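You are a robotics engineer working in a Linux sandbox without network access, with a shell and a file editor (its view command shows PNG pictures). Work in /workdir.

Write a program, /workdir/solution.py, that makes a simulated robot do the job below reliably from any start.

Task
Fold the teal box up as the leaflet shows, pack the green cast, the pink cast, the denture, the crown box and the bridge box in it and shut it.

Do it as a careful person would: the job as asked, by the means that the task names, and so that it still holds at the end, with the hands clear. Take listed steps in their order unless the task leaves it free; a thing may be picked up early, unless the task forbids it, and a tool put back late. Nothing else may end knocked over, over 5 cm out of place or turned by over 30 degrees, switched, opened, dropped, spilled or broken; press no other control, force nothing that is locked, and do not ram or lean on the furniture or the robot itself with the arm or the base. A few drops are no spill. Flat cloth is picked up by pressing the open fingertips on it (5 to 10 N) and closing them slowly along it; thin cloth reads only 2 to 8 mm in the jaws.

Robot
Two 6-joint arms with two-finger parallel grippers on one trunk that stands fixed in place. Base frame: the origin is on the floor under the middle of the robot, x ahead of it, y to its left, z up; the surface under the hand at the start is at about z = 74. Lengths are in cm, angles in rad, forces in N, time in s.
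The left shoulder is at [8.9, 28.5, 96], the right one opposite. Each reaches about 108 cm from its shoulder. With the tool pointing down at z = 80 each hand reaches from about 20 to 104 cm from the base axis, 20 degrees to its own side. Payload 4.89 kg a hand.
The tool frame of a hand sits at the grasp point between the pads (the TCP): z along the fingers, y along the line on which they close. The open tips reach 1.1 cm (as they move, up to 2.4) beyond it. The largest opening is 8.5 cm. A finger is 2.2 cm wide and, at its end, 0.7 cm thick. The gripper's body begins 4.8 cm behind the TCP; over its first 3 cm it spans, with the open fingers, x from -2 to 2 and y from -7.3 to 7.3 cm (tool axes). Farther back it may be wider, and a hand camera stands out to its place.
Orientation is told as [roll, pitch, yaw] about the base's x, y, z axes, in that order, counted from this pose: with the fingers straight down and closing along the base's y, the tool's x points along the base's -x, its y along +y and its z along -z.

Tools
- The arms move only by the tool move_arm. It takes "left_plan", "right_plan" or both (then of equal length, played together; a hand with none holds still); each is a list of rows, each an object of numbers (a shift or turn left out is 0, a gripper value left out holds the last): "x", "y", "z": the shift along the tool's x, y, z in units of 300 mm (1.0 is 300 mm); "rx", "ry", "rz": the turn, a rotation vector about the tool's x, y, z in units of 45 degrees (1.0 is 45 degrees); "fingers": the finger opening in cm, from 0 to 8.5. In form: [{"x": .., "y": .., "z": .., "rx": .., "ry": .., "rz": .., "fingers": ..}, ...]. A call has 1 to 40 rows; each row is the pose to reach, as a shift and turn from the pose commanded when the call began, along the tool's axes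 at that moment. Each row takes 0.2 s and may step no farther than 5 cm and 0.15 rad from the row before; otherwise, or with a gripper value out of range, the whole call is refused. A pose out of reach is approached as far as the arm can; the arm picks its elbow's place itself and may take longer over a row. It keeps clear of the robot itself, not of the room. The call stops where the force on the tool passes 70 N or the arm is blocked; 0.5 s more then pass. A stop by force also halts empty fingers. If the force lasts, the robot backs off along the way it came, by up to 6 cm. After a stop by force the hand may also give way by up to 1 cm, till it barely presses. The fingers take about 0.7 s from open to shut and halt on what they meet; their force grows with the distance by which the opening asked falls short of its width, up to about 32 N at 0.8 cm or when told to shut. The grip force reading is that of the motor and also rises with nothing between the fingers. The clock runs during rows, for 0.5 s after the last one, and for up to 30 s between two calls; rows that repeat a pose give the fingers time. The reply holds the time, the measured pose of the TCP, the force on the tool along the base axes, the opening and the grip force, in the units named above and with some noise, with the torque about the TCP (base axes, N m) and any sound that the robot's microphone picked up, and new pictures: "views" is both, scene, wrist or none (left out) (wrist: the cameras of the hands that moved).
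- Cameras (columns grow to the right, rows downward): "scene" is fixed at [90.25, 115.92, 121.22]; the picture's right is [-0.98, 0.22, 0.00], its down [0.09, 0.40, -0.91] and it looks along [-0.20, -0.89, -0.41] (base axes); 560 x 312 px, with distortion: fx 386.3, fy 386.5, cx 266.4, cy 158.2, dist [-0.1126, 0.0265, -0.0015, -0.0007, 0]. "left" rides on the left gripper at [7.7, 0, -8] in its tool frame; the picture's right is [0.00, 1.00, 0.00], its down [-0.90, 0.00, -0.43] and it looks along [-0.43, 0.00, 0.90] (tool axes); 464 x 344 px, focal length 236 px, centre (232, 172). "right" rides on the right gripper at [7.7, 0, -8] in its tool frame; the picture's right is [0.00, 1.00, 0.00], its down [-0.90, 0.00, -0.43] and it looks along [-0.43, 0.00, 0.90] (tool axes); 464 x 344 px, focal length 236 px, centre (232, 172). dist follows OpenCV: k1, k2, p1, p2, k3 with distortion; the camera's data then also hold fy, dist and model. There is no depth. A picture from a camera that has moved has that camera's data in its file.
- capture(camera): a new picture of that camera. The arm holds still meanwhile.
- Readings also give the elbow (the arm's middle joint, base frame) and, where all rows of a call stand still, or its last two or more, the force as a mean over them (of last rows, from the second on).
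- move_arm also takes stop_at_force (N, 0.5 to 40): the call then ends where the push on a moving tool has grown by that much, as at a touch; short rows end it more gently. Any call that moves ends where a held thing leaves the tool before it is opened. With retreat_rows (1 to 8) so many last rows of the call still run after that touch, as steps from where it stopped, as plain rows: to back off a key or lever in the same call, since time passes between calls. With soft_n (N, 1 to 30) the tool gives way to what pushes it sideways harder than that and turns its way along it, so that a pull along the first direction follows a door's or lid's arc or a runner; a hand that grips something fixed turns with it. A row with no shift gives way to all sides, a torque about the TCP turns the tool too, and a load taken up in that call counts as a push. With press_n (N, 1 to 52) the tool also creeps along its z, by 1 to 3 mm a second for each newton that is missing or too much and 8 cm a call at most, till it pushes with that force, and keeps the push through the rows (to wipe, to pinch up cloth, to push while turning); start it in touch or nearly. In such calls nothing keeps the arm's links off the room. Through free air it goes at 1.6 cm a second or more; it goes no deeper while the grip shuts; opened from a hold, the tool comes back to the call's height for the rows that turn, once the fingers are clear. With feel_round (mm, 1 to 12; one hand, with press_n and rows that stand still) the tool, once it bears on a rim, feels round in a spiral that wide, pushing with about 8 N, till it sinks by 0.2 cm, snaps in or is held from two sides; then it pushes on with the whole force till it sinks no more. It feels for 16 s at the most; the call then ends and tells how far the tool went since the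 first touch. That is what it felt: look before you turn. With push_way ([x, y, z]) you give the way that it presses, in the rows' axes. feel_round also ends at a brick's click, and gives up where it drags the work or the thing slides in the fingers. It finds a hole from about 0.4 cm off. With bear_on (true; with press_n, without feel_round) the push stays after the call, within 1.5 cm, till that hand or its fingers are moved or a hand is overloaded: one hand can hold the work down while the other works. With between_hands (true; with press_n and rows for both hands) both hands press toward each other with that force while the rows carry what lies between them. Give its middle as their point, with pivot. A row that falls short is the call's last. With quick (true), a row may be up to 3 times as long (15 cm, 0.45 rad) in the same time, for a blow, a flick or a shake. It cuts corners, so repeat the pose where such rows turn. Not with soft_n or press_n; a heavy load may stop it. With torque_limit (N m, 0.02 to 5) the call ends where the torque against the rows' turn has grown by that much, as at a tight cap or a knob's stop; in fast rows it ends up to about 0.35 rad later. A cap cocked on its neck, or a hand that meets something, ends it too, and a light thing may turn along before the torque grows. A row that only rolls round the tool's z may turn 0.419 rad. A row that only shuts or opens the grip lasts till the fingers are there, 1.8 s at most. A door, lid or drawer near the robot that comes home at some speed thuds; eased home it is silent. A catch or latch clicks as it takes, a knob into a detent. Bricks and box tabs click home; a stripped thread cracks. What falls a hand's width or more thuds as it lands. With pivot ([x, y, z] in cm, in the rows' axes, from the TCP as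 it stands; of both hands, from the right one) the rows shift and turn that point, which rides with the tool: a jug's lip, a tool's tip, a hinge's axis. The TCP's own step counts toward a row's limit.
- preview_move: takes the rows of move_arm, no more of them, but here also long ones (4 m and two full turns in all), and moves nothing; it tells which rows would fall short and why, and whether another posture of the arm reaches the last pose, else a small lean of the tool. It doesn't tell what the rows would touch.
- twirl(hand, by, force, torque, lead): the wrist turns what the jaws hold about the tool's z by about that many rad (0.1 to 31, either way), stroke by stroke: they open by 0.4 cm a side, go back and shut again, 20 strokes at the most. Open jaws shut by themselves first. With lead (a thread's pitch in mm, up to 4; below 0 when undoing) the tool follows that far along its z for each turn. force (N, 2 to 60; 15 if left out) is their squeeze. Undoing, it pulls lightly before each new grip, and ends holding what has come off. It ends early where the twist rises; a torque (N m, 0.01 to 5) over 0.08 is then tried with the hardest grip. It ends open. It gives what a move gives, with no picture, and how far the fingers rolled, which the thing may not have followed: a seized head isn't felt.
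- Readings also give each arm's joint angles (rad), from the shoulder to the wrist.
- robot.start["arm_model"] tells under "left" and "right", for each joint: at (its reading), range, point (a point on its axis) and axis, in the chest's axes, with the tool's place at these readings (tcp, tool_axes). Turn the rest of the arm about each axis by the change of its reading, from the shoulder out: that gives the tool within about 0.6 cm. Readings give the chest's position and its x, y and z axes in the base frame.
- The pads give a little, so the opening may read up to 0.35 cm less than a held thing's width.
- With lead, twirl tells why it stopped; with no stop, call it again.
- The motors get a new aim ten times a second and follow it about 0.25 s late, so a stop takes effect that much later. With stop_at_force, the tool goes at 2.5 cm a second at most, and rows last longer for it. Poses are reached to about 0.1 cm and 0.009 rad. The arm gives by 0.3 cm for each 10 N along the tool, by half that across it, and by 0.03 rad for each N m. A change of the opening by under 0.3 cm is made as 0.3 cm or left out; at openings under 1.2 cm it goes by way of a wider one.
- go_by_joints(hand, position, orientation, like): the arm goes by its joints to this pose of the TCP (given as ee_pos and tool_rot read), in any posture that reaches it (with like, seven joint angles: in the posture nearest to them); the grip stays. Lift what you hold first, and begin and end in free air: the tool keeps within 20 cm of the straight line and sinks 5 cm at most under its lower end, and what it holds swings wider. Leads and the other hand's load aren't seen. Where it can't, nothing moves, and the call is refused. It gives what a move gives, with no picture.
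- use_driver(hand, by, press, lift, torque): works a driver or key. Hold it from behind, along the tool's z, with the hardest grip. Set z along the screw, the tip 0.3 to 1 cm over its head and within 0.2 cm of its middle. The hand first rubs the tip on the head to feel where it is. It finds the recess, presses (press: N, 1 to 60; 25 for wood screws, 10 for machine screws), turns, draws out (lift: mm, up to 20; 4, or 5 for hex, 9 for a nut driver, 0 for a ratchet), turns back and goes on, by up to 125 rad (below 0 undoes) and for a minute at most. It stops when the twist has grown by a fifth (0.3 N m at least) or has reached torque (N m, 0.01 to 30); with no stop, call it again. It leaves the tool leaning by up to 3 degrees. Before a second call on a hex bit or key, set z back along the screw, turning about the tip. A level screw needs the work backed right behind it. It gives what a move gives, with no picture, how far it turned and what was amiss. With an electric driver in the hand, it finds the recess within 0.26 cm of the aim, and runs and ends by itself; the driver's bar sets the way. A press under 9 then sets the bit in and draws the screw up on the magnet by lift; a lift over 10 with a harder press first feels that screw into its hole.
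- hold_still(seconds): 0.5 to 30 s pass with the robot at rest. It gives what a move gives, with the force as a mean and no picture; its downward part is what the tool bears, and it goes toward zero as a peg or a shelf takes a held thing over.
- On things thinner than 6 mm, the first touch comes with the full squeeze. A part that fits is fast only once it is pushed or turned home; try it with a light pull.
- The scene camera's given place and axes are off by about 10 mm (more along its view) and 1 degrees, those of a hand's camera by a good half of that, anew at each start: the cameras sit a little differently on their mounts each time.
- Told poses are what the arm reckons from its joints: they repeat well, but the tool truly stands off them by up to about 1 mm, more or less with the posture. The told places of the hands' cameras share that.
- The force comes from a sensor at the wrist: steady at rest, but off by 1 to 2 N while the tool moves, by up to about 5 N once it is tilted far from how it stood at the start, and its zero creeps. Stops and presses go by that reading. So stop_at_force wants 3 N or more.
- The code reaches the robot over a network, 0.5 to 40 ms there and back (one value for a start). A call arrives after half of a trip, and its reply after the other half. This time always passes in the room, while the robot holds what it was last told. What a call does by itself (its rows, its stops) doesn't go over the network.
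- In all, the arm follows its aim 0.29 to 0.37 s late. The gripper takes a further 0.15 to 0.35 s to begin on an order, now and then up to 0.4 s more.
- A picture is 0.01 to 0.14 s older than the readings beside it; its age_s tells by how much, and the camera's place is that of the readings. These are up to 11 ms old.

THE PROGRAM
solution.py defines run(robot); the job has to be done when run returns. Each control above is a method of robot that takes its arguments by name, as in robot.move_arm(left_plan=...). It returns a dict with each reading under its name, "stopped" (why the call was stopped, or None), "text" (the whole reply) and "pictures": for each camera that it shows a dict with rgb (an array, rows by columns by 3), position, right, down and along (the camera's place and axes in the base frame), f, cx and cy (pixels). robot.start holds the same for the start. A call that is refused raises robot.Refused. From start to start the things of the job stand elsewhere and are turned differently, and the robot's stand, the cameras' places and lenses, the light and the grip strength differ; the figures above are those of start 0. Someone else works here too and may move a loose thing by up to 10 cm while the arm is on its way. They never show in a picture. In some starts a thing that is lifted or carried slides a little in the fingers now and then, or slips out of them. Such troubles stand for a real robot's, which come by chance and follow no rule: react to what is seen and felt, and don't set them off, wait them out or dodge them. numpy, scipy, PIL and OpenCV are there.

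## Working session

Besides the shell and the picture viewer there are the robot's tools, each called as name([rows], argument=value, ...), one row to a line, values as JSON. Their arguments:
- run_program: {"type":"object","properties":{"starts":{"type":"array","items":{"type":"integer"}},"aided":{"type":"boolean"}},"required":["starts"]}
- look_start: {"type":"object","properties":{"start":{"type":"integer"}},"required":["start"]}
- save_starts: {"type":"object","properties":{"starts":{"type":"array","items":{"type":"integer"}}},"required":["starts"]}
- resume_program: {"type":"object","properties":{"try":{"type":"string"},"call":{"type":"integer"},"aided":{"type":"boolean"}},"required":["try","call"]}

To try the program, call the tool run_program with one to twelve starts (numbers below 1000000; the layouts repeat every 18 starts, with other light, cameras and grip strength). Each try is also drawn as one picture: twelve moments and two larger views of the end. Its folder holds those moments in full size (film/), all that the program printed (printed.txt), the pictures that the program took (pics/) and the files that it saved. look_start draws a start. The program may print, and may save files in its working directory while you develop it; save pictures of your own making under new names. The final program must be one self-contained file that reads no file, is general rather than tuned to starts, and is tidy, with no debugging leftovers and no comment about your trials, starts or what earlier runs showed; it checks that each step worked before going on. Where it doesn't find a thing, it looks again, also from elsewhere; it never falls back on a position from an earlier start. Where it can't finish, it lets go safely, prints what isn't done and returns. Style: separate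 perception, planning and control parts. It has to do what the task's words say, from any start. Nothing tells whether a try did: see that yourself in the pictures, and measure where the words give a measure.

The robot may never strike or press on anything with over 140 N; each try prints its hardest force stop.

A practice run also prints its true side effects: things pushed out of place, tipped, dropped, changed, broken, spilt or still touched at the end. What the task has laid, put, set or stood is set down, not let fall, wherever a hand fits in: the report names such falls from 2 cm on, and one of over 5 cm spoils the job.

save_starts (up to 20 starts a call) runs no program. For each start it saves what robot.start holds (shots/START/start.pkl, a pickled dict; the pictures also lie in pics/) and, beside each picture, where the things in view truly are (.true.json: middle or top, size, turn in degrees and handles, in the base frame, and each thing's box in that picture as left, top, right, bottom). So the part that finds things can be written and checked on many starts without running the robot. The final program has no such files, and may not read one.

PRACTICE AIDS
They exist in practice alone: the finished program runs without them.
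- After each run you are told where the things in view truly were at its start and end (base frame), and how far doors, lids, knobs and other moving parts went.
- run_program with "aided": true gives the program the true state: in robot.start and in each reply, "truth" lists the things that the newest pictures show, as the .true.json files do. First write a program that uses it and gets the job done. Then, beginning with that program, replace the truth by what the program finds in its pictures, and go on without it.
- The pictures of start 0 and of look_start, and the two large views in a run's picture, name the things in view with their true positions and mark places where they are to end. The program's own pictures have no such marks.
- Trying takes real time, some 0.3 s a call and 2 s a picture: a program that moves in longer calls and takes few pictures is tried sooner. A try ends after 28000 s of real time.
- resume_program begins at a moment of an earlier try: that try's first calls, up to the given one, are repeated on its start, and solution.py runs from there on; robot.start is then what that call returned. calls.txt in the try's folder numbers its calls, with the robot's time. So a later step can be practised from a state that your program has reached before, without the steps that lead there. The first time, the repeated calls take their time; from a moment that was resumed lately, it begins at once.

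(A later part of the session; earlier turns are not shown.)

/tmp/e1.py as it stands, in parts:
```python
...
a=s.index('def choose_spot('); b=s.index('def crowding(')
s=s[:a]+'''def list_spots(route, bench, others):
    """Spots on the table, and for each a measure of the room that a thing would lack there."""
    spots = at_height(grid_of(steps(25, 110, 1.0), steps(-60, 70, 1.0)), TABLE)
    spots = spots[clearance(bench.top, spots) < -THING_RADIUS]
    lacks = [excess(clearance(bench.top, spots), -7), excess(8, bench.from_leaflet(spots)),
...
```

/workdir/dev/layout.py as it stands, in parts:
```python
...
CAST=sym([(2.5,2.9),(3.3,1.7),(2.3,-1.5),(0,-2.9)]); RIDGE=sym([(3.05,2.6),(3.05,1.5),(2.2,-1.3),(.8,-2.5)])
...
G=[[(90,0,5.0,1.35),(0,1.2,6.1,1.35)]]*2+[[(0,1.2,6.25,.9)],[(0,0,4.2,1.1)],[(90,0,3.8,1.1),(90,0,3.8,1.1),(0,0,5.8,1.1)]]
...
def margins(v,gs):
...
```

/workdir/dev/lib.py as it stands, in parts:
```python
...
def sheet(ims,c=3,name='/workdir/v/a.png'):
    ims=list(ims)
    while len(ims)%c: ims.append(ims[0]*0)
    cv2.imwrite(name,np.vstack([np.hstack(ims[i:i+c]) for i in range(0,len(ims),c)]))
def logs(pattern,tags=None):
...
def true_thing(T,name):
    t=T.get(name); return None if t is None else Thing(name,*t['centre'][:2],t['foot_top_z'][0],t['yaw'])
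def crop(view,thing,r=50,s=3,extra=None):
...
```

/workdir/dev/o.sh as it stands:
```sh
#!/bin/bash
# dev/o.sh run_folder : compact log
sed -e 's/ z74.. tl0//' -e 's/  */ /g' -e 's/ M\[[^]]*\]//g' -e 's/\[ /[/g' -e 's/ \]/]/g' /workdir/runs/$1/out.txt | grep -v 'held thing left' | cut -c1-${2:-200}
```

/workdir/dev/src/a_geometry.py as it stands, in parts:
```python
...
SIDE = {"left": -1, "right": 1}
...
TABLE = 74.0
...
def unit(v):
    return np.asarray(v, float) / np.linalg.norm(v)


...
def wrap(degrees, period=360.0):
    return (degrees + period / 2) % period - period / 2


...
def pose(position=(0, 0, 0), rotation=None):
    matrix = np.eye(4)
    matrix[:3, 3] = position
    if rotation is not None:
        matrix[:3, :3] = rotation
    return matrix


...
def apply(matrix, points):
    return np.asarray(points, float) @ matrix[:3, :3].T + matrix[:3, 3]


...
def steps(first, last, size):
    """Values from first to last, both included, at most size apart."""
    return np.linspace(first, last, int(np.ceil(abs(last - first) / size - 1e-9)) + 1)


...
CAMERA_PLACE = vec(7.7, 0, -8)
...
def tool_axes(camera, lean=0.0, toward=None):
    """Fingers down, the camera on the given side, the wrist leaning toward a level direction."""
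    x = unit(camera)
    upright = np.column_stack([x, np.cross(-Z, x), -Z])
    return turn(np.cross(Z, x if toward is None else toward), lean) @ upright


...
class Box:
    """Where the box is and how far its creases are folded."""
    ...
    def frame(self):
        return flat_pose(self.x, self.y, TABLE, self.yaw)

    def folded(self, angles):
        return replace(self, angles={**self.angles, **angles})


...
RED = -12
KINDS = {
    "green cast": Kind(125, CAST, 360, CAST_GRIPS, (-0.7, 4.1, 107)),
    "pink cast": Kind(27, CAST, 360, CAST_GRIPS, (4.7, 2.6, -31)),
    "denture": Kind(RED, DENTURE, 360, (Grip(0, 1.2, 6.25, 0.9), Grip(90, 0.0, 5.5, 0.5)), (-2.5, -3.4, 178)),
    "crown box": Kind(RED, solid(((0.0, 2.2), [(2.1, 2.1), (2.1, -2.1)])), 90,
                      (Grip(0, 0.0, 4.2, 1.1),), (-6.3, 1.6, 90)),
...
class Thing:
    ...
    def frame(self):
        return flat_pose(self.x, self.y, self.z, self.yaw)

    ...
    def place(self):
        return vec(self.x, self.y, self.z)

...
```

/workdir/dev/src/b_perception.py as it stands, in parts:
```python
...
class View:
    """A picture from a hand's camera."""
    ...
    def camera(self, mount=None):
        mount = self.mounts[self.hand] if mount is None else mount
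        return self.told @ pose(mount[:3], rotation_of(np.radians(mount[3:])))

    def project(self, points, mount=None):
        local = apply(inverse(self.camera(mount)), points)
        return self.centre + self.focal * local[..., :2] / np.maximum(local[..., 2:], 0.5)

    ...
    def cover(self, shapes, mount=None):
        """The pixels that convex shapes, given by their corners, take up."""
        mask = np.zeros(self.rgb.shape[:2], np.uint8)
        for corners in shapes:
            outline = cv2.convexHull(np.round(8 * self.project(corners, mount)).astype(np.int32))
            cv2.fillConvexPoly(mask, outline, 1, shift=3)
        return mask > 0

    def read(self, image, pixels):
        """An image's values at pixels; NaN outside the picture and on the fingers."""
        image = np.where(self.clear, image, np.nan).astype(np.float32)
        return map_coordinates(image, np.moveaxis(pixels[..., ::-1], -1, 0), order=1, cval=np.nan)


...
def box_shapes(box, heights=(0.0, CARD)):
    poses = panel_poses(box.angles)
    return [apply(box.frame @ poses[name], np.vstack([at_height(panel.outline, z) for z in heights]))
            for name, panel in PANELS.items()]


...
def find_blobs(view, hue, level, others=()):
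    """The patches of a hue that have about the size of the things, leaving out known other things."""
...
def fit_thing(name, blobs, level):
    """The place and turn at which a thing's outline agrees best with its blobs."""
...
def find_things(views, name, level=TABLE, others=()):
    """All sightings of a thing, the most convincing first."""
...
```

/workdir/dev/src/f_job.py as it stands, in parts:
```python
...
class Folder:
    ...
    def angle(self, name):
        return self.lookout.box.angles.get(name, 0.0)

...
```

View /workdir/v/a.png

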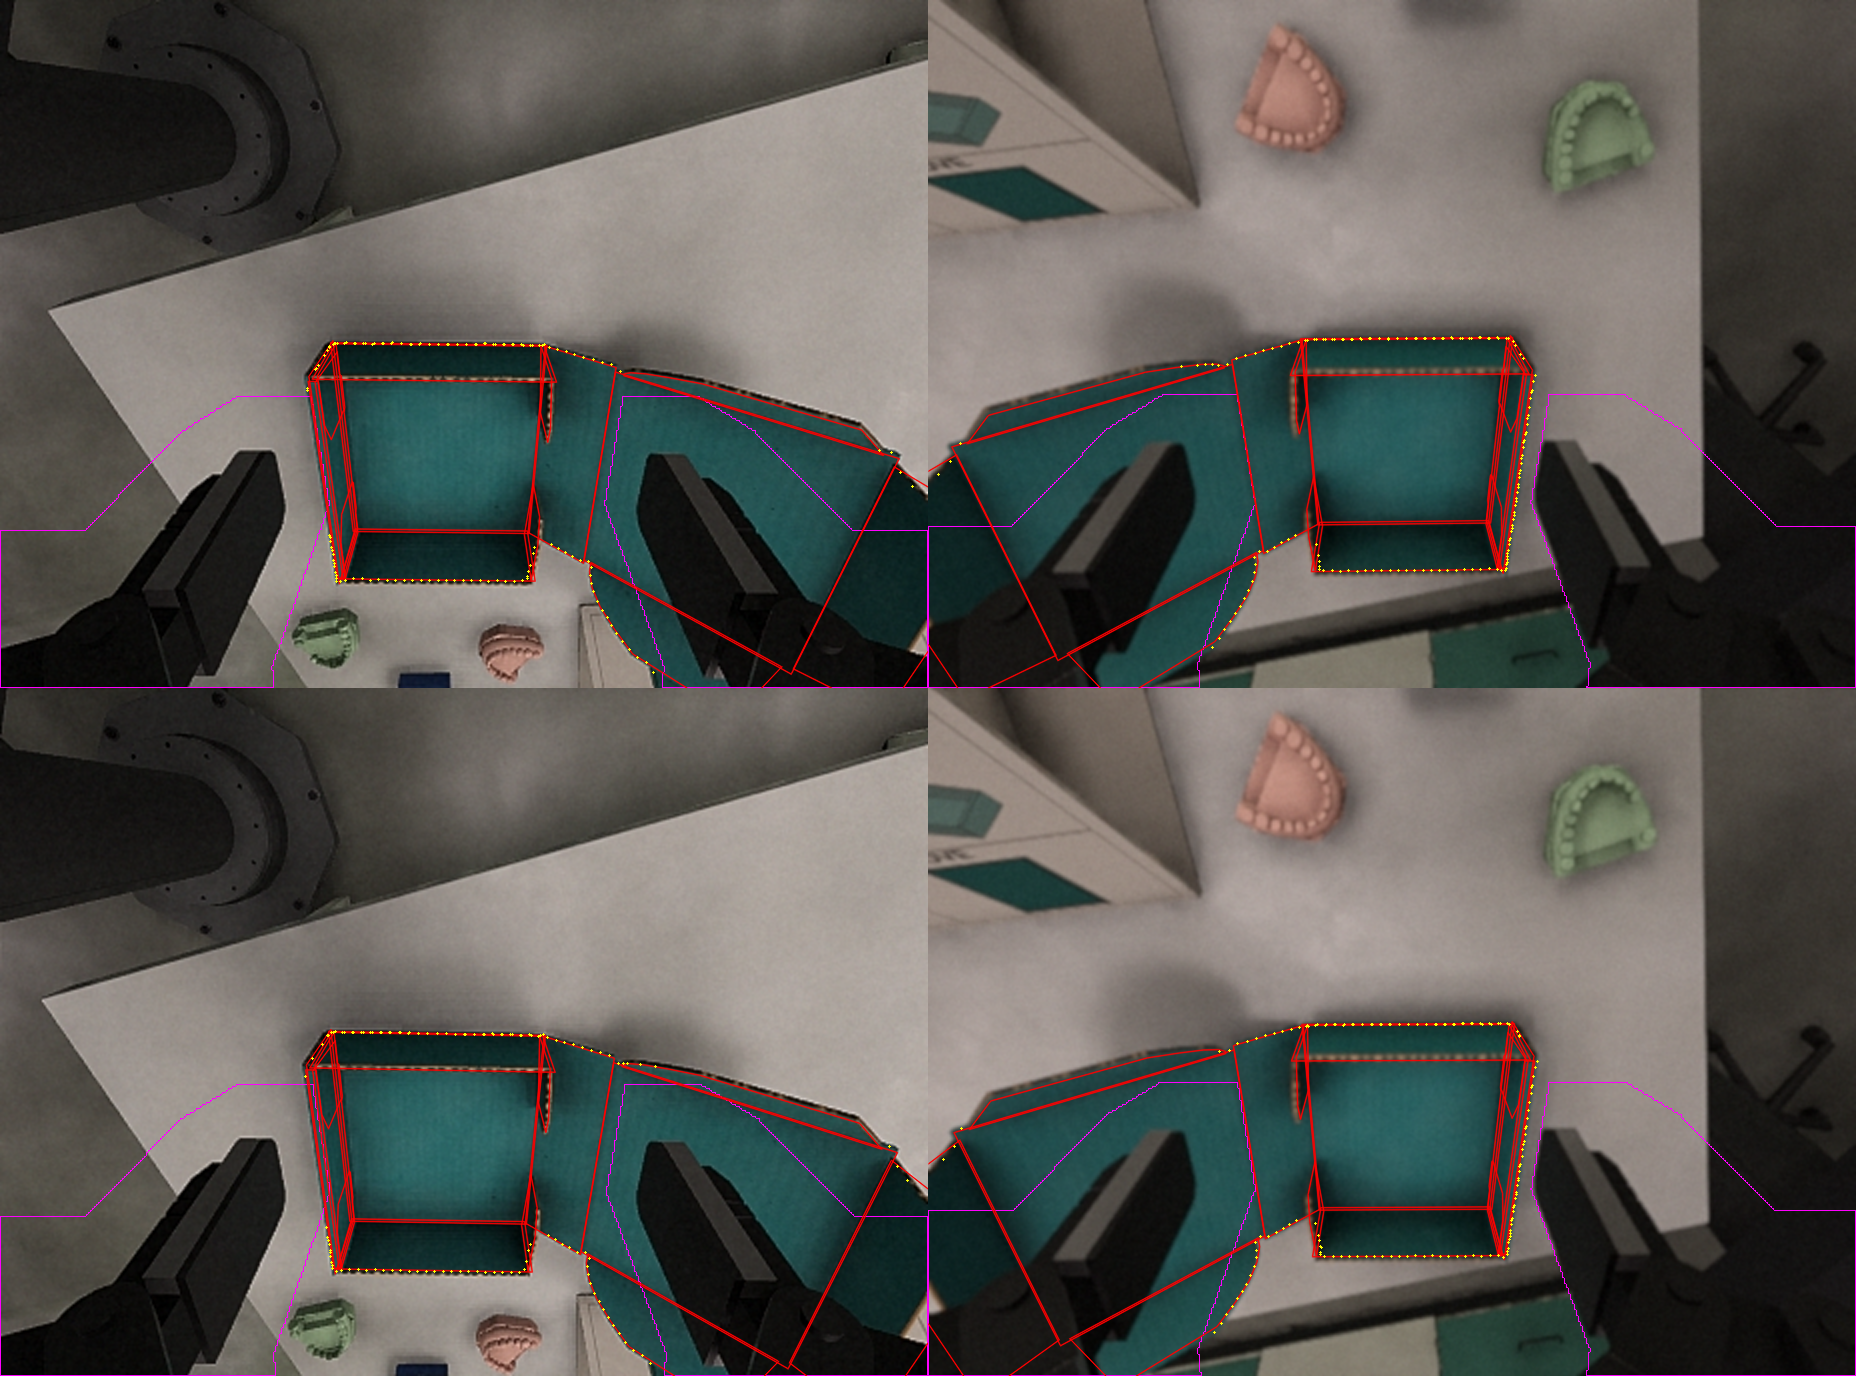

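```bash
cd /workdir; cat >> dev/lib.py <<'EOF'
def fake_view(hand,tool,gap=8.5):
    R=tool[:3,:3]; d=unit((-.9,0,-.43)); a=unit((-.43,0,.9))
    return View(hand,dict(rgb=np.zeros((344,464,3)),f=236.,cx=232.,cy=172.,position=apply(tool,CAMERA_PLACE),right=R@Y,down=R@d,along=R@a),tool,gap,{h:np.zeros(6) for h in SIDE})
EOF
cat > dev/w5.py <<'EOF'
exec(open('/workdir/dev/lib.py').read())
A={'left side':90,'right side':90,'front wall':90,'wall top':90,'inner wall':90,'left wing':50,'right wing':50,**{f'{h} {e} ear':88 for h in SIDE for e in('front','back')}}
for x,y,z in[(17,2,25),(17,10,25),(17,10,30),(14,10,30),(14,14,30),(12,8,30),(17,16,30),(14,6,32)]:
    o=[]
    for bw in(34,42):
        b=Box(0,0,0,{**A,'back wall':bw}); V=[fake_view(h,b.frame@pose((SIDE[h]*x,y,z),tool_axes(SIDE[h]*X))) for h in SIDE]
        M=lambda f:np.array([v.cover(box_shapes(b.folded({'flap':f})))&v.clear for v in V])
        o.append([int((M(50)^M(f)).sum()) for f in(0,25,75)])
    print(x,y,z,o)
d=next(logs('054_start107',['calib'])); V=d['V']; ims=[]
for i,v in enumerate(V):
    for bl in find_blobs(v,RED,TABLE):
        f=[fit_thing(n,[bl],TABLE) for n in('denture','crown box')]
        print(i,bl.middle,np.isfinite(bl.extent).sum(),[round(t.misfit,2) for t in f],f[0].place[:2],'dist',round(np.linalg.norm(bl.eye-f[0].place)))
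EOF
python3 dev/w5.py
```

```text
17 2 25 [[212, 133, 524], [259, 172, 466]]
17 10 25 [[345, 0, 0], [0, 0, 0]]
17 10 30 [[479, 64, 9], [0, 0, 147]]
14 10 30 [[1329, 819, 735], [1156, 543, 203]]
14 14 30 [[852, 417, 522], [671, 617, 1195]]
12 8 30 [[1956, 1448, 1768], [2407, 1544, 1436]]
17 16 30 [[614, 675, 1778], [2295, 1992, 2423]]
14 6 32 [[1605, 1204, 1466], [1926, 1258, 1141]]
0 [81.28 -6.17] 36 [np.float64(0.2), np.float64(0.4)] [81.18 -5.54] dist 69
0 [60.8  -1.21] 36 [np.float64(0.34), np.float64(0.2)] [60.58 -0.63] dist 58
1 [80.69 -6.07] 36 [np.float64(0.16), np.float64(0.5)] [81.08 -5.61] dist 58
1 [60.31 -0.77] 36 [np.float64(0.34), np.float64(0.1)] [60.89 -1.  ] dist 54
2 [81.06 -6.07] 36 [np.float64(0.17), np.float64(0.46)] [81.25 -5.54] dist 52
3 [60.37 -2.03] 36 [np.float64(0.32), np.float64(0.12)] [60.89 -1.75] dist 60
4 [140.15  97.38] 36 [np.float64(0.28), np.float64(0.59)] [138.26  95.95] dist 104
4 [80.72 -6.85] 36 [np.float64(0.09), np.float64(0.37)] [81.18 -5.48] dist 65
5 [140.48  97.17] 23 [np.float64(0.23), np.float64(0.48)] [138.91  95.87] dist 89
6 [80.76 -6.71] 36 [np.float64(0.14), np.float64(0.39)] [81.27 -5.4 ] dist 64
6 [59.9  -2.48] 24 [np.float64(0.14), np.float64(0.17)] [60.16 -1.24] dist 60
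7 [147.91  90.75] 36 [np.float64(0.2), np.float64(0.47)] [145.57  89.05] dist 116
8 [60.38 -1.79] 27 [np.float64(0.31), np.float64(0.09)] [60.27 -0.94] dist 42
8 [148.11  91.54] 36 [np.float64(0.38), np.float64(0.69)] [145.41  89.21] dist 126
9 [147.97  92.24] 36 [np.float64(0.29), np.float64(0.53)] [145.23  90.61] dist 127
```

```bash
cd /workdir; for s in 104 105; do dev/o.sh 054_start$s 150 | sed -n '/MARK flap/,/MARK packed/p' | grep -E 'inbox|down|NOT' | tail -n $([ $s = 104 ] && echo 13 || echo 17) | sed 's/true.*tilt/tilt/'; echo; done
```

```text
[349 t=748] spot crown box 1v tilt 0 err 0.02,0.17,0 m0.09 inbox -0.10,0.06,-0 mis 0.22
[357 t=769] down 1.18
[359 t=779] down 0.00
[370 t=801] down 1.21
[372 t=811] down -0.01
[383 t=833] down 1.12
[385 t=843] down 0.02
[396 t=865] down 0.52
[400 t=871] spot green cast 1v tilt 0 err 0.09,0.04,-2 m0.08 inbox 0.05,0.02,-0 mis 0.22
[400 t=871] spot pink cast 1v tilt 0 err 0.15,0.16,-0 m0.14 inbox -0.02,-0.02,-1 mis 0.24
[400 t=871] spot denture 1v tilt 0 err 0.17,0.06,-0 m0.23 inbox 0.03,0.01,-0 mis 0.18
[400 t=871] spot crown box 1v tilt 0 err 0.11,0.05,0 m0.09 inbox -0.10,0.06,-0 mis 0.06
[400 t=871] spot bridge box 1v tilt 0 err 0.13,0.09,-2 m0.09 inbox -0.04,-0.03,1 mis 0.22

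[350 t=754] spot green cast 1v tilt 0 err 0.23,0.10,-2 m0.09 inbox -0.27,0.04,0 mis 0.13
[350 t=754] spot pink cast 1v tilt 0 err 0.14,0.08,-0 m0.12 inbox 0.02,-0.15,0 mis 0.05
[350 t=754] spot denture 1v tilt 0 err 0.26,0.07,0 m0.06 inbox 0.12,0.24,0 mis 0.03
[358 t=776] down 0.00
[362 t=780] spot green cast 1v tilt 0 err 0.26,-0.07,-0 m0.06 inbox -0.27,0.04,0 mis 0.27
[362 t=780] spot pink cast 1v tilt 0 err 0.24,-0.12,-0 m0.10 inbox 0.02,-0.15,0 mis 0.19
[362 t=780] spot denture 1v tilt 0 err 0.25,-0.05,0 m0.05 inbox 0.12,0.24,0 mis 0.10
[362 t=780] spot crown box 1v tilt 0 NOT FOUND
[364 t=785] spot crown box 1v tilt 0 err 0.16,0.15,0 m0.11 inbox -0.12,0.15,0 mis 0.19
[372 t=805] down 1.03
[374 t=815] down -0.04
[385 t=837] down -0.01
[389 t=842] spot green cast 1v tilt 0 err 0.18,0.12,-4 m0.07 inbox -0.27,0.04,0 mis 0.13
[389 t=842] spot pink cast 1v tilt 0 err 0.15,0.21,-0 m0.15 inbox 0.03,-0.05,0 mis 0.20
[389 t=842] spot denture 1v tilt 0 err 0.18,0.08,2 m0.32 inbox 0.12,0.24,0 mis 0.16
[389 t=842] spot crown box 1v tilt 0 err 0.16,0.26,2 m0.08 inbox -0.12,0.15,0 mis 0.33
[389 t=842] spot bridge box 1v tilt 0 err 0.16,0.12,-1 m0.07 inbox 0.17,-0.11,0 mis 0.16
```

```bash
cd /workdir; dev/o.sh 054_start104 170 | sed -n '/MARK flap/,/MARK packed/p' | tail -n 33 | grep -v down| head -14;  dev/o.sh 054_start104 170 | grep look | tail -2 | cut -c1-70; python3 - <<'EOF'
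exec(open('/workdir/dev/lib.py').read())
D=list(logs('054_start104',['spot']))
d=D[-1]
for n in KINDS: print({k:v for k,v in d['T'][n].items() if k in('name','size','foot_top_z','centre','yaw')})
v=d['V'][0]; T=[true_thing(d['T'],n) for n in KINDS]
c=v.project(apply(Box(**d['box']).frame,(0,0,0))).astype(int); s=6
im=cv2.resize(v.rgb.astype(np.uint8)[:,:,::-1],None,fx=s,fy=s,interpolation=cv2.INTER_CUBIC)
for t in T:
    C=t.corners
    for z in np.unique(C[:,2].round(2))[[0,-1] if 'cast' not in t.name else [1]]: cv2.polylines(im,[np.round((v.project(C[np.abs(C[:,2]-z)<.01])+.5)*s).astype(np.int32)],True,(0,255,255),1)
cv2.imwrite('/workdir/v/a.png',im[max(0,(c[1]-95)*s):(c[1]+95)*s,max(0,(c[0]-100)*s):(c[0]+100)*s])
EOF
```

```text
[354 t=758] taken r gap 3.81 intool [-0.15 0.08 2.3] yaw 1 tilt 0
[355 t=766] carried r gap 3.81 intool [-0.09 0.06 2.28] yaw 0 tilt 0
[357 t=769] taken r gap 3.81 intool [-0.15 0.05 2.27] yaw 0 tilt 0
[358 t=777] carried r gap 3.81 intool [-0.11 0.09 2.31] yaw 0 tilt 1
[362 t=783] spot bridge box 1v true 69.1,-36.9,74.0,-148 tilt 0 err 0.02,-0.07,1 m0.09
[364 t=784] spot bridge box 1v true 69.1,-36.9,74.0,-148 tilt 0 err 0.03,-0.07,1 m0.10
[367 t=790] taken r gap 3.81 intool [-0.11 0. 2.28] yaw -0 tilt 0
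[368 t=798] carried r gap 3.81 intool [-0.09 -0. 2.3] yaw -0 tilt 0
[370 t=801] taken r gap 3.81 intool [0.01 0.04 2.3] yaw -0 tilt 0
[371 t=809] carried r gap 3.81 intool [-0.08 0.05 2.24] yaw 0 tilt 0
[375 t=815] spot bridge box 1v true 69.1,-36.9,74.0,-147 tilt 0 err 0.01,-0.01,0 m0.09
[377 t=816] spot bridge box 1v true 69.1,-36.9,74.0,-147 tilt 0 err 0.01,-0.02,0 m0.09
[380 t=822] taken r gap 3.81 intool [-0.08 0.09 2.31] yaw 0 tilt 0
[381 t=830] carried r gap 3.81 intool [-0.03 0.03 2.36] yaw -0 tilt 0
[404 t=877] look box 52.5,4.2,-62.1 err 0.07,0.17,0.4 | true LS=90 RS=
[431 t=949] look box 52.2,4.9,-61.3 err 0.08,0.17,0.1 | true LS=90 RS=
{'name': 'green cast', 'centre': [56.0, 6.8, 75.6], 'size': [6.6, 5.8, 2.6], 'yaw': 45.0, 'foot_top_z': [74.3, 76.9]}
{'name': 'pink cast', 'centre': [57.2, 1.3, 75.6], 'size': [6.6, 5.8, 2.6], 'yaw': -94.0, 'foot_top_z': [74.3, 76.9]}
{'name': 'denture', 'centre': [48.5, 4.8, 75.3], 'size': [6.3, 5.5, 2.0], 'yaw': 116.0, 'foot_top_z': [74.3, 76.3]}
{'name': 'crown box', 'centre': [51.0, 10.5, 75.4], 'size': [4.2, 4.2, 2.2], 'yaw': -152.0, 'foot_top_z': [74.3, 76.5]}
{'name': 'bridge box', 'centre': [51.9, -1.2, 75.4], 'size': [5.8, 3.8, 2.2], 'yaw': -150.0, 'foot_top_z': [74.3, 76.5]}
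```

View /workdir/v/a.png

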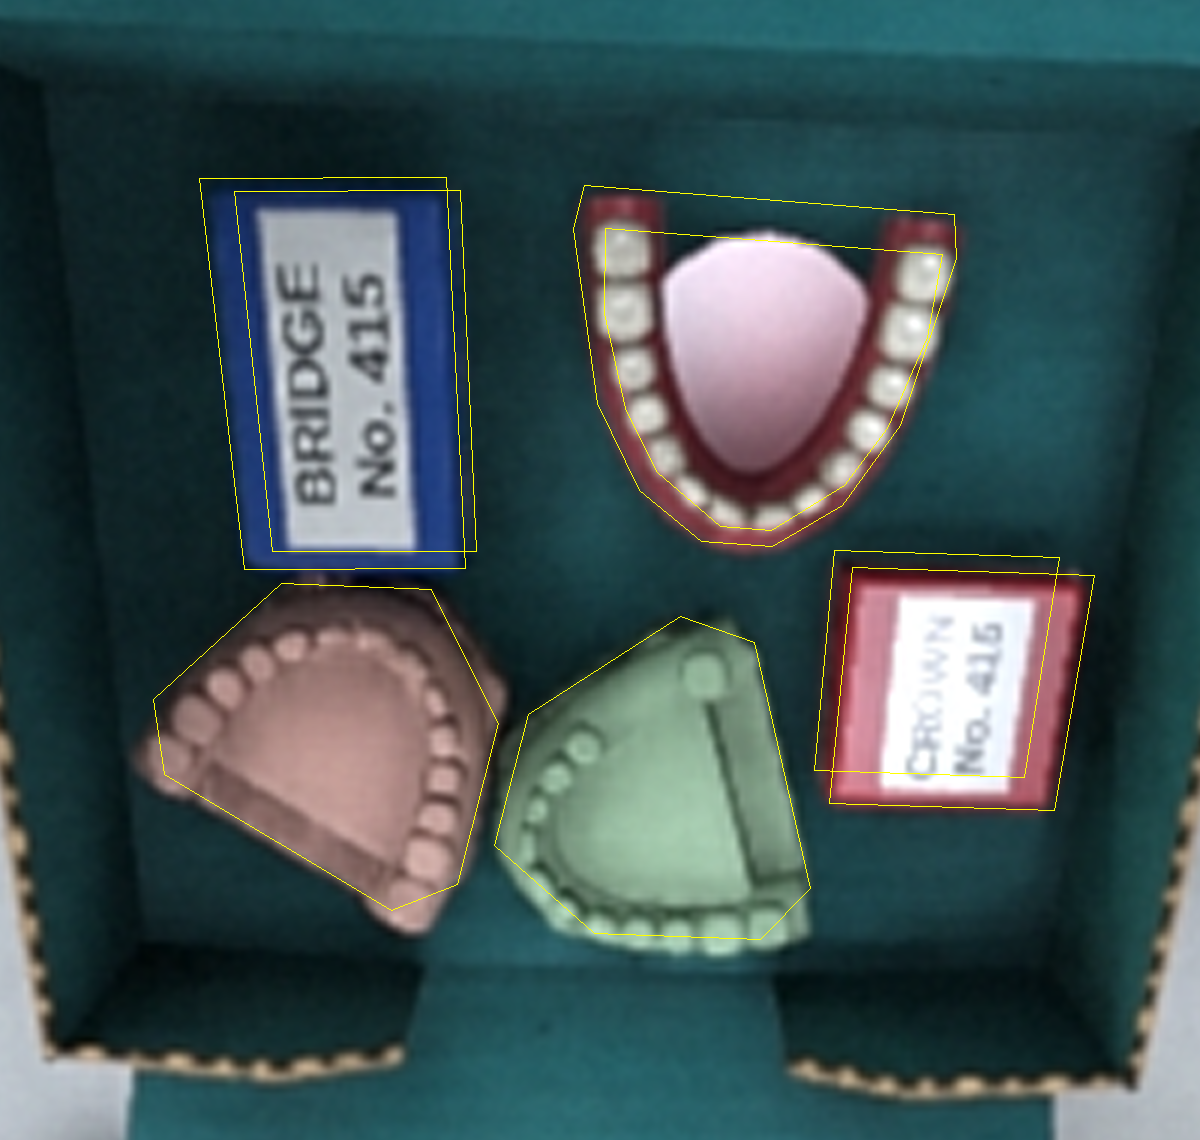

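```bash
cd /workdir; cat dev/layout.py | head -70; cat > dev/w6.py <<'EOF'
exec(open('/workdir/dev/lib.py').read())
g=steps(-4,4,.02); G=np.stack(np.meshgrid(g,g[::-1]),-1)
acc={}
for d in logs('054*',['spot']):
    n=d['name']; v=d['V'][0]
    if 'cast' not in n or n not in d['T']: continue
    t=true_thing(d['T'],n)
    if t.z>74.1 or np.linalg.norm(v.camera()[:3,3]-t.place)>28: continue
    F=find_things([v],n)
    if not F: continue
    t=replace(t,x=F[0].x,y=F[0].y)
    col=((np.abs(v.tint)>.11)&(np.abs(wrap(np.angle(v.tint,deg=True)-KINDS[n].hue))<24)).astype(np.float32)
    for z in(.9,):
        P=apply(t.frame,np.dstack([G,np.full(G.shape[:2],z)])); u=v.project(P).astype(np.float32)
        acc.setdefault(n,[]).append((cv2.remap(v.rgb,u[...,0],u[...,1],1),cv2.remap(col,u[...,0],u[...,1],1)))
ims=[]
for n,L in acc.items():
    im=np.mean([a for a,_ in L],0).astype(np.uint8)[:,:,::-1]; m=np.mean([b for _,b in L],0); im=cv2.resize(im,None,fx=2,fy=2); m=cv2.resize(m,None,fx=2,fy=2)
    c=max(cv2.findContours((m>.75).astype(np.uint8),0,1)[0],key=len); cv2.drawContours(im,[c],-1,(0,0,255),1)
    cv2.polylines(im,[np.round(np.c_[CAST[:8,0]+4,4-CAST[:8,1]]*100).astype(np.int32)],True,(0,255,255),1); ims.append(im)
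    print(n,len(L),(cv2.approxPolyDP(c,8,True)[:,0]/100*(1,-1)+(-4,4)).tolist())
sheet(ims,2)
EOF
python3 dev/w6.py | sed 's/\([0-9]\.[0-9][0-9]\)[0-9]*/\1/g'
```

```text
import numpy as np,itertools,sys
from scipy.optimize import minimize
def sym(h): return np.array(h+[(-x,y) for x,y in h[::-1] if x],float)
CAST=sym([(2.5,2.9),(3.3,1.7),(2.3,-1.5),(0,-2.9)]); RIDGE=sym([(3.05,2.6),(3.05,1.5),(2.2,-1.3),(.8,-2.5)])
DENT=sym([(3.15,2.75),(3.1,1.2),(2.6,-.7),(1.8,-2),(.7,-2.75)])
def rect(a,b): return sym([(a/2,b/2),(a/2,-b/2)])
OUT=[CAST,CAST,DENT,rect(4.2,4.2),rect(5.8,3.8)]; TOP=[RIDGE,RIDGE,DENT,OUT[3],OUT[4]]
# grasp: closing axis angle in item frame, offset, width, tip height
G=[[(90,0,5.0,1.35),(0,1.2,6.1,1.35)]]*2+[[(0,1.2,6.25,.9)],[(0,0,4.2,1.1)],[(90,0,3.8,1.1),(90,0,3.8,1.1),(0,0,5.8,1.1)]]
def R(a): c,s=np.cos(a),np.sin(a); return np.array([[c,-s],[s,c]])
def sep(A,B):
    best=-9
    for P,Q in((A,B),(B,A)):
        e=np.roll(P,-1,0)-P; n=np.c_[-e[:,1],e[:,0]]; n/=np.linalg.norm(n,axis=1)[:,None]
        n*=np.sign(((P-P.mean(0))*n).sum(1))[:,None]
        best=max(best,((Q@n.T).min(0)-(P*n).sum(1)).max())
    return best
def prof(h): return np.interp(h,(0,3.6,4.2,4.6,6),(1.3,1.3,2.7,3,3.3)),np.interp(h,(3.5,4),(1.1,1.95))
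def margins(v,gs):
    m=[]; O=[];T=[]
    for i in range(5):
        c=v[3*i:3*i+2]; r=R(v[3*i+2]); o=OUT[i]@r.T+c; ax,off,w,z=gs[i]; gc=c+r@(0,off); rg=R(v[3*i+2]+np.radians(ax)); half=w/2+.3
        m+=[9.05-abs(o[:,0]).max()-.1,o[:,1].min()+6.9-.1,7.3-o[:,1].max()]
        for top,f in((5.55,lambda p:9.5-abs(p[:,0]).max()),(5.85,lambda p:p[:,1].min()+7.35),(5.35,lambda p:7.55-p[:,1].max())):
            e,k=prof(top-z-.3); p=np.vstack([rect(2*(half+e),2.2),rect(2*(half+1.3),2*k)])@rg.T+gc; m.append(f(p)+.2)
        for j in range(i):
            m.append(sep(o,O[j]))
            for s in(-1,1): m.append(sep((rect(1.3,2.2)+(s*(half+.65),0))@rg.T+gc,T[j])+.15)
        O.append(o); T.append(TOP[i]@r.T+c)
    return np.array(m)
if __name__=='__main__':
    rng=np.random.default_rng(int(sys.argv[1])); res=[]
    import time; t0=time.time()
    while time.time()-t0<420:
        gs=[g[rng.integers(len(g))] for g in G]
        v=np.c_[rng.uniform(-6,6,5),rng.uniform(-4,4,5),rng.integers(0,4,5)*np.pi/2].ravel()
        if rng.random()<.7:
            sl=np.array([(-4.7,3.7),(4.7,3.7),(-4.5,-3.3),(4.5,-3.3),(0,-1)]); k=np.r_[rng.permutation(4),4] if rng.random()<.7 else rng.permutation(5)
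            v[0::3],v[1::3]=sl[k].T
        r=minimize(lambda u:-u[-1],np.r_[v,-1],constraints={'type':'ineq','fun':lambda u:margins(u[:-1],gs)-u[-1]},method='SLSQP',options=dict(maxiter=40))
        res.append((margins(r.x[:-1],gs).min(),gs,r.x[:-1]))
    res.sort(key=lambda r:-r[0]); print(len(res))
    for m,gs,v in res[:7]:
        v=v.reshape(5,3).copy(); v[:,2]=(np.degrees(v[:,2])+180)%360-180; print(round(m,2),[g[0] for g in gs],np.round(v,1).tolist())
pink cast 98 [[2.88, 2.77], [2.25, 2.96], [-2.28, 2.96], [-2.95, 2.73], [-3.34, 1.58], [-3.34, 1.16], [-2.67, -0.79], [-2.08, -2.04], [-1.02, -2.53], [-0.06, -2.8], [0.95, -2.55], [2.03, -2.09], [2.59, -1.05], [3.36, 1.21], [3.34, 1.62], [3.01, 2.63]]
green cast 51 [[-2.9, 2.74], [-3.29, 1.56], [-3.31, 1.13], [-2.41, -1.42], [-2.04, -2.08], [-0.72, -2.62], [0.12, -2.8], [1.61, -2.3], [2.09, -1.99], [2.76, -0.49], [3.34, 1.27], [3.03, 2.73], [2.37, 2.94], [-2.21, 2.96]]
```

View /workdir/v/a.png

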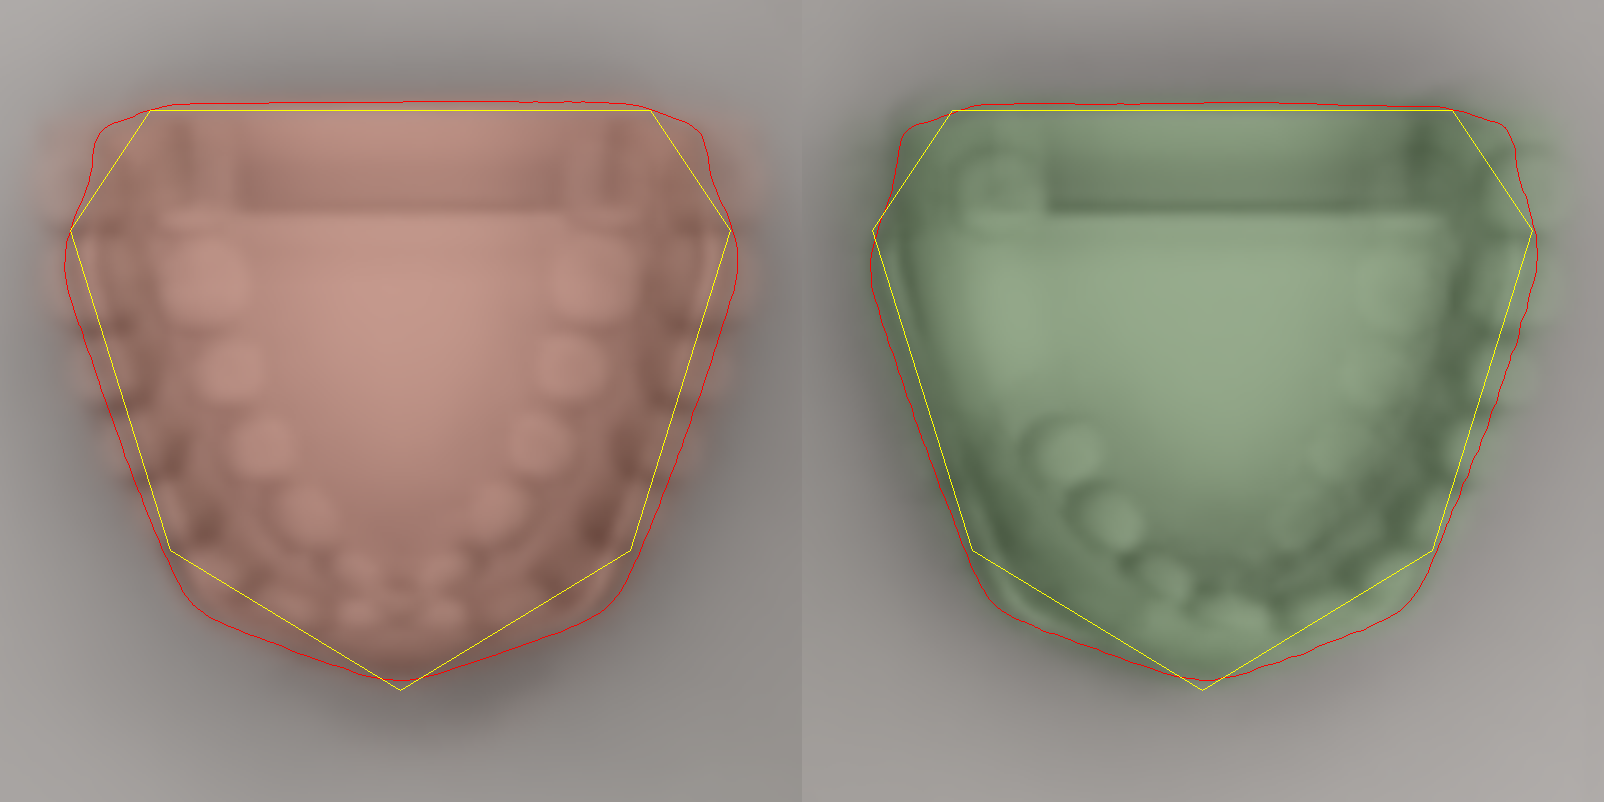

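```bash
cd /workdir/dev; sed -i 's/CAST=sym(\[(2.5,2.9),(3.3,1.7),(2.3,-1.5),(0,-2.9)\])/CAST=sym([(2.4,2.9),(3.05,2.7),(3.3,1.3),(2.07,-2.1),(0,-2.9)])/; s/o\[:,1\].min()+6.9-.1,7.3-o/o[:,1].min()+7.0,7.45-o/; s/9.05-abs(o\[:,0\]).max()-.1/9.0-abs(o[:,0]).max()/; s/t0<420/t0<330/' layout.py
cat > /tmp/l.py <<'EOF'
__name__='x'; exec(open('/workdir/dev/layout.py').read())
gs=[g[0] for g in G]; v=np.array([(-0.7,4.1,107),(4.7,2.6,-31),(-2.5,-3.4,178),(-6.3,1.6,90),(4.4,-3.3,-89)],float); v[:,2]=np.radians(v[:,2]); v=v.ravel()
print('now',np.sort(margins(v,gs))[:6].round(2)); rng=np.random.default_rng(0)
for k in range(14):
    v0=v+rng.normal(0,.35 if k else 0,15)
    r=minimize(lambda u:-u[-1],np.r_[v0,-1],constraints={'type':'ineq','fun':lambda u:margins(u[:-1],gs)-u[-1]},method='SLSQP',options=dict(maxiter=80))
    w=r.x[:-1].reshape(5,3).copy(); w[:,2]=np.degrees(w[:,2]); print(round(margins(r.x[:-1],gs).min(),2),np.round(w,1).tolist())
EOF
(python3 layout.py 5 > /tmp/la.txt &) ; python3 /tmp/l.py | sort -r | head -5; python3 layout.py 6; cat /tmp/la.txt
```

```text
now [0.1  0.12 0.3  0.5  0.54 0.56]
0.5 [[-1.2, 4.3, 109.9], [4.7, 2.8, -21.1], [-2.4, -3.7, 180.0], [-6.4, 0.9, 90.0], [4.4, -3.3, -90.0]]
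0.5 [[-1.2, 4.3, 109.9], [4.7, 2.8, -21.1], [-2.4, -3.7, 180.0], [-6.4, 0.9, 90.0], [4.4, -3.3, -90.0]]
0.5 [[-1.2, 4.3, 109.9], [4.7, 2.8, -21.1], [-2.4, -3.7, 180.0], [-6.4, 0.9, 90.0], [4.4, -3.3, -90.0]]
0.5 [[-1.2, 4.3, 109.9], [4.7, 2.8, -21.1], [-2.4, -3.7, 180.0], [-6.4, 0.9, 90.0], [4.4, -3.3, -90.0]]
206
0.53 [0, 0, 0, 0, 0] [[-5.7, 2.6, -106.8], [5.5, 3.7, 133.6], [0.2, 0.5, 73.2], [4.2, -4.4, -179.9], [-3.2, -4.5, -2.0]]
0.45 [90, 90, 0, 0, 0] [[-4.4, 4.3, -110.5], [-4.6, -3.3, 59.1], [3.0, -3.8, 180.0], [6.2, 2.1, 88.9], [0.7, 2.1, -117.0]]
0.45 [90, 0, 0, 0, 90] [[-2.6, -3.4, -83.4], [-5.7, 1.6, 90.0], [5.9, 0.7, 56.3], [4.3, -4.5, 0.0], [0.3, 4.1, -90.0]]
0.44 [90, 90, 0, 0, 90] [[0.8, 1.8, 62.2], [-5.9, 2.9, -19.8], [-2.8, -3.7, -6.3], [6.2, 2.7, -96.9], [4.5, -3.1, 128.1]]
0.44 [0, 90, 0, 0, 90] [[1.7, -3.7, 180.0], [-4.5, 4.2, -115.4], [5.8, 0.8, -90.0], [0.8, 2.7, -115.4], [-4.9, -2.8, -48.8]]
0.43 [90, 90, 0, 0, 0] [[4.4, 3.6, -87.5], [4.3, -3.4, -83.2], [-5.7, -0.3, -104.7], [-3.9, 4.9, -0.0], [-0.6, -0.9, -104.1]]
0.43 [90, 90, 0, 0, 0] [[-4.5, 4.2, 115.7], [0.0, 0.6, 157.3], [5.8, -0.7, -90.0], [4.3, 4.9, -180.0], [-3.5, -4.7, 180.0]]
200
0.5 [0, 0, 0, 0, 0] [[-0.6, 3.7, -132.8], [5.7, 0.9, 63.5], [-5.7, 0.7, 90.0], [4.1, -4.2, -6.6], [-2.9, -3.8, -161.7]]
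0.43 [90, 0, 0, 0, 0] [[-5.9, -1.3, -19.9], [5.9, 2.8, 111.3], [-3.0, 4.2, 0.0], [4.2, -3.7, -14.2], [0.2, -1.0, -109.8]]
0.43 [0, 0, 0, 0, 90] [[-3.4, -3.6, 35.5], [5.7, 2.4, -90.0], [2.9, -3.2, -37.9], [-6.4, 2.3, 90.8], [-0.5, 3.6, 47.7]]
0.42 [0, 90, 0, 0, 90] [[2.8, -3.7, -180.0], [-0.5, 4.1, -105.0], [5.8, 1.3, -90.0], [-6.5, 2.8, -90.5], [-3.3, -2.0, -7.0]]
0.41 [90, 0, 0, 0, 0] [[5.4, 2.9, 173.8], [3.9, -3.5, 0.4], [-5.8, 0.8, -89.1], [-0.6, 2.5, 90.3], [-3.5, -4.7, 180.0]]
0.4 [0, 90, 0, 0, 90] [[-1.9, -3.4, 172.3], [1.1, 2.9, -90.7], [-5.8, 1.9, -115.1], [6.5, 2.8, 89.3], [4.6, -3.1, 58.6]]
0.4 [0, 90, 0, 0, 0] [[-2.3, 4.1, 138.8], [0.8, -3.1, 100.1], [5.9, -0.1, 121.3], [4.2, 4.9, -179.9], [-5.5, -1.2, 116.5]]
```

```bash
cd /workdir/dev; cat > /tmp/l2.py <<'EOF'
__name__='x'; exec(open('/workdir/dev/layout.py').read())
gs=[g[0] for g in G]; v=np.array([[-1.2, 4.3, 109.9], [4.7, 2.8, -21.1], [-2.4, -3.7, 180.0], [-6.4, 0.9, 90.0], [4.4, -3.3, -90.0]],float); v[:,2]=np.radians(v[:,2]); v=v.ravel()
r=minimize(lambda u:np.log(np.exp(-margins(u,gs)/.1).sum()),v,method='Powell',options=dict(maxiter=12))
w=r.x.reshape(5,3).copy(); w[:,2]=np.degrees(w[:,2]); print(np.sort(margins(r.x,gs))[:14].round(2),np.round(w,2).tolist())
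EOF
python3 /tmp/l2.py; cat > w7.py <<'EOF'
exec(open('/workdir/dev/lib.py').read())
ims=[]
for r in('054_start105','054_start113','048_start101'):
  for d in logs(r,['spot']):
    n=d['name']; v=d['V'][0]; t=true_thing(d['T'],n)
    if n!='crown box' or t is None or t.z<74.2: continue
    oth=[true_thing(d['T'],m) for m in KINDS if m!=n and m in d['T']]
    F=find_things([v],n,TABLE,oth); Bl=find_blobs(v,RED,TABLE,oth)
    if F and F[0].misfit<.6: continue
    print(r,[(b.middle,np.isfinite(b.extent).sum(),[round(fit_thing(k,[b],TABLE).misfit,2) for k in('crown box','denture')]) for b in Bl],t.place)
    col=(np.abs(v.tint)>0.11)&(np.abs(wrap(np.angle(v.tint,deg=True)-RED))<24)
    ims.append(crop(v,t,45,6,col))
sheet(ims,3)
EOF
python3 w7.py
```

```text
[0.44 0.47 0.48 0.48 0.55 0.55 0.57 0.57 0.58 0.58 0.59 0.63 0.64 0.72] [[-1.1, 4.21, 109.89], [4.71, 2.72, -21.13], [-2.56, -3.68, 180.0], [-6.46, 1.2, 90.0], [4.37, -3.47, -90.0]]
054_start105 [] [52.4  5.6 74.3]
054_start113 [] [53.   5.8 74.3]
048_start101 [] [49.4 10.9 74.3]
```

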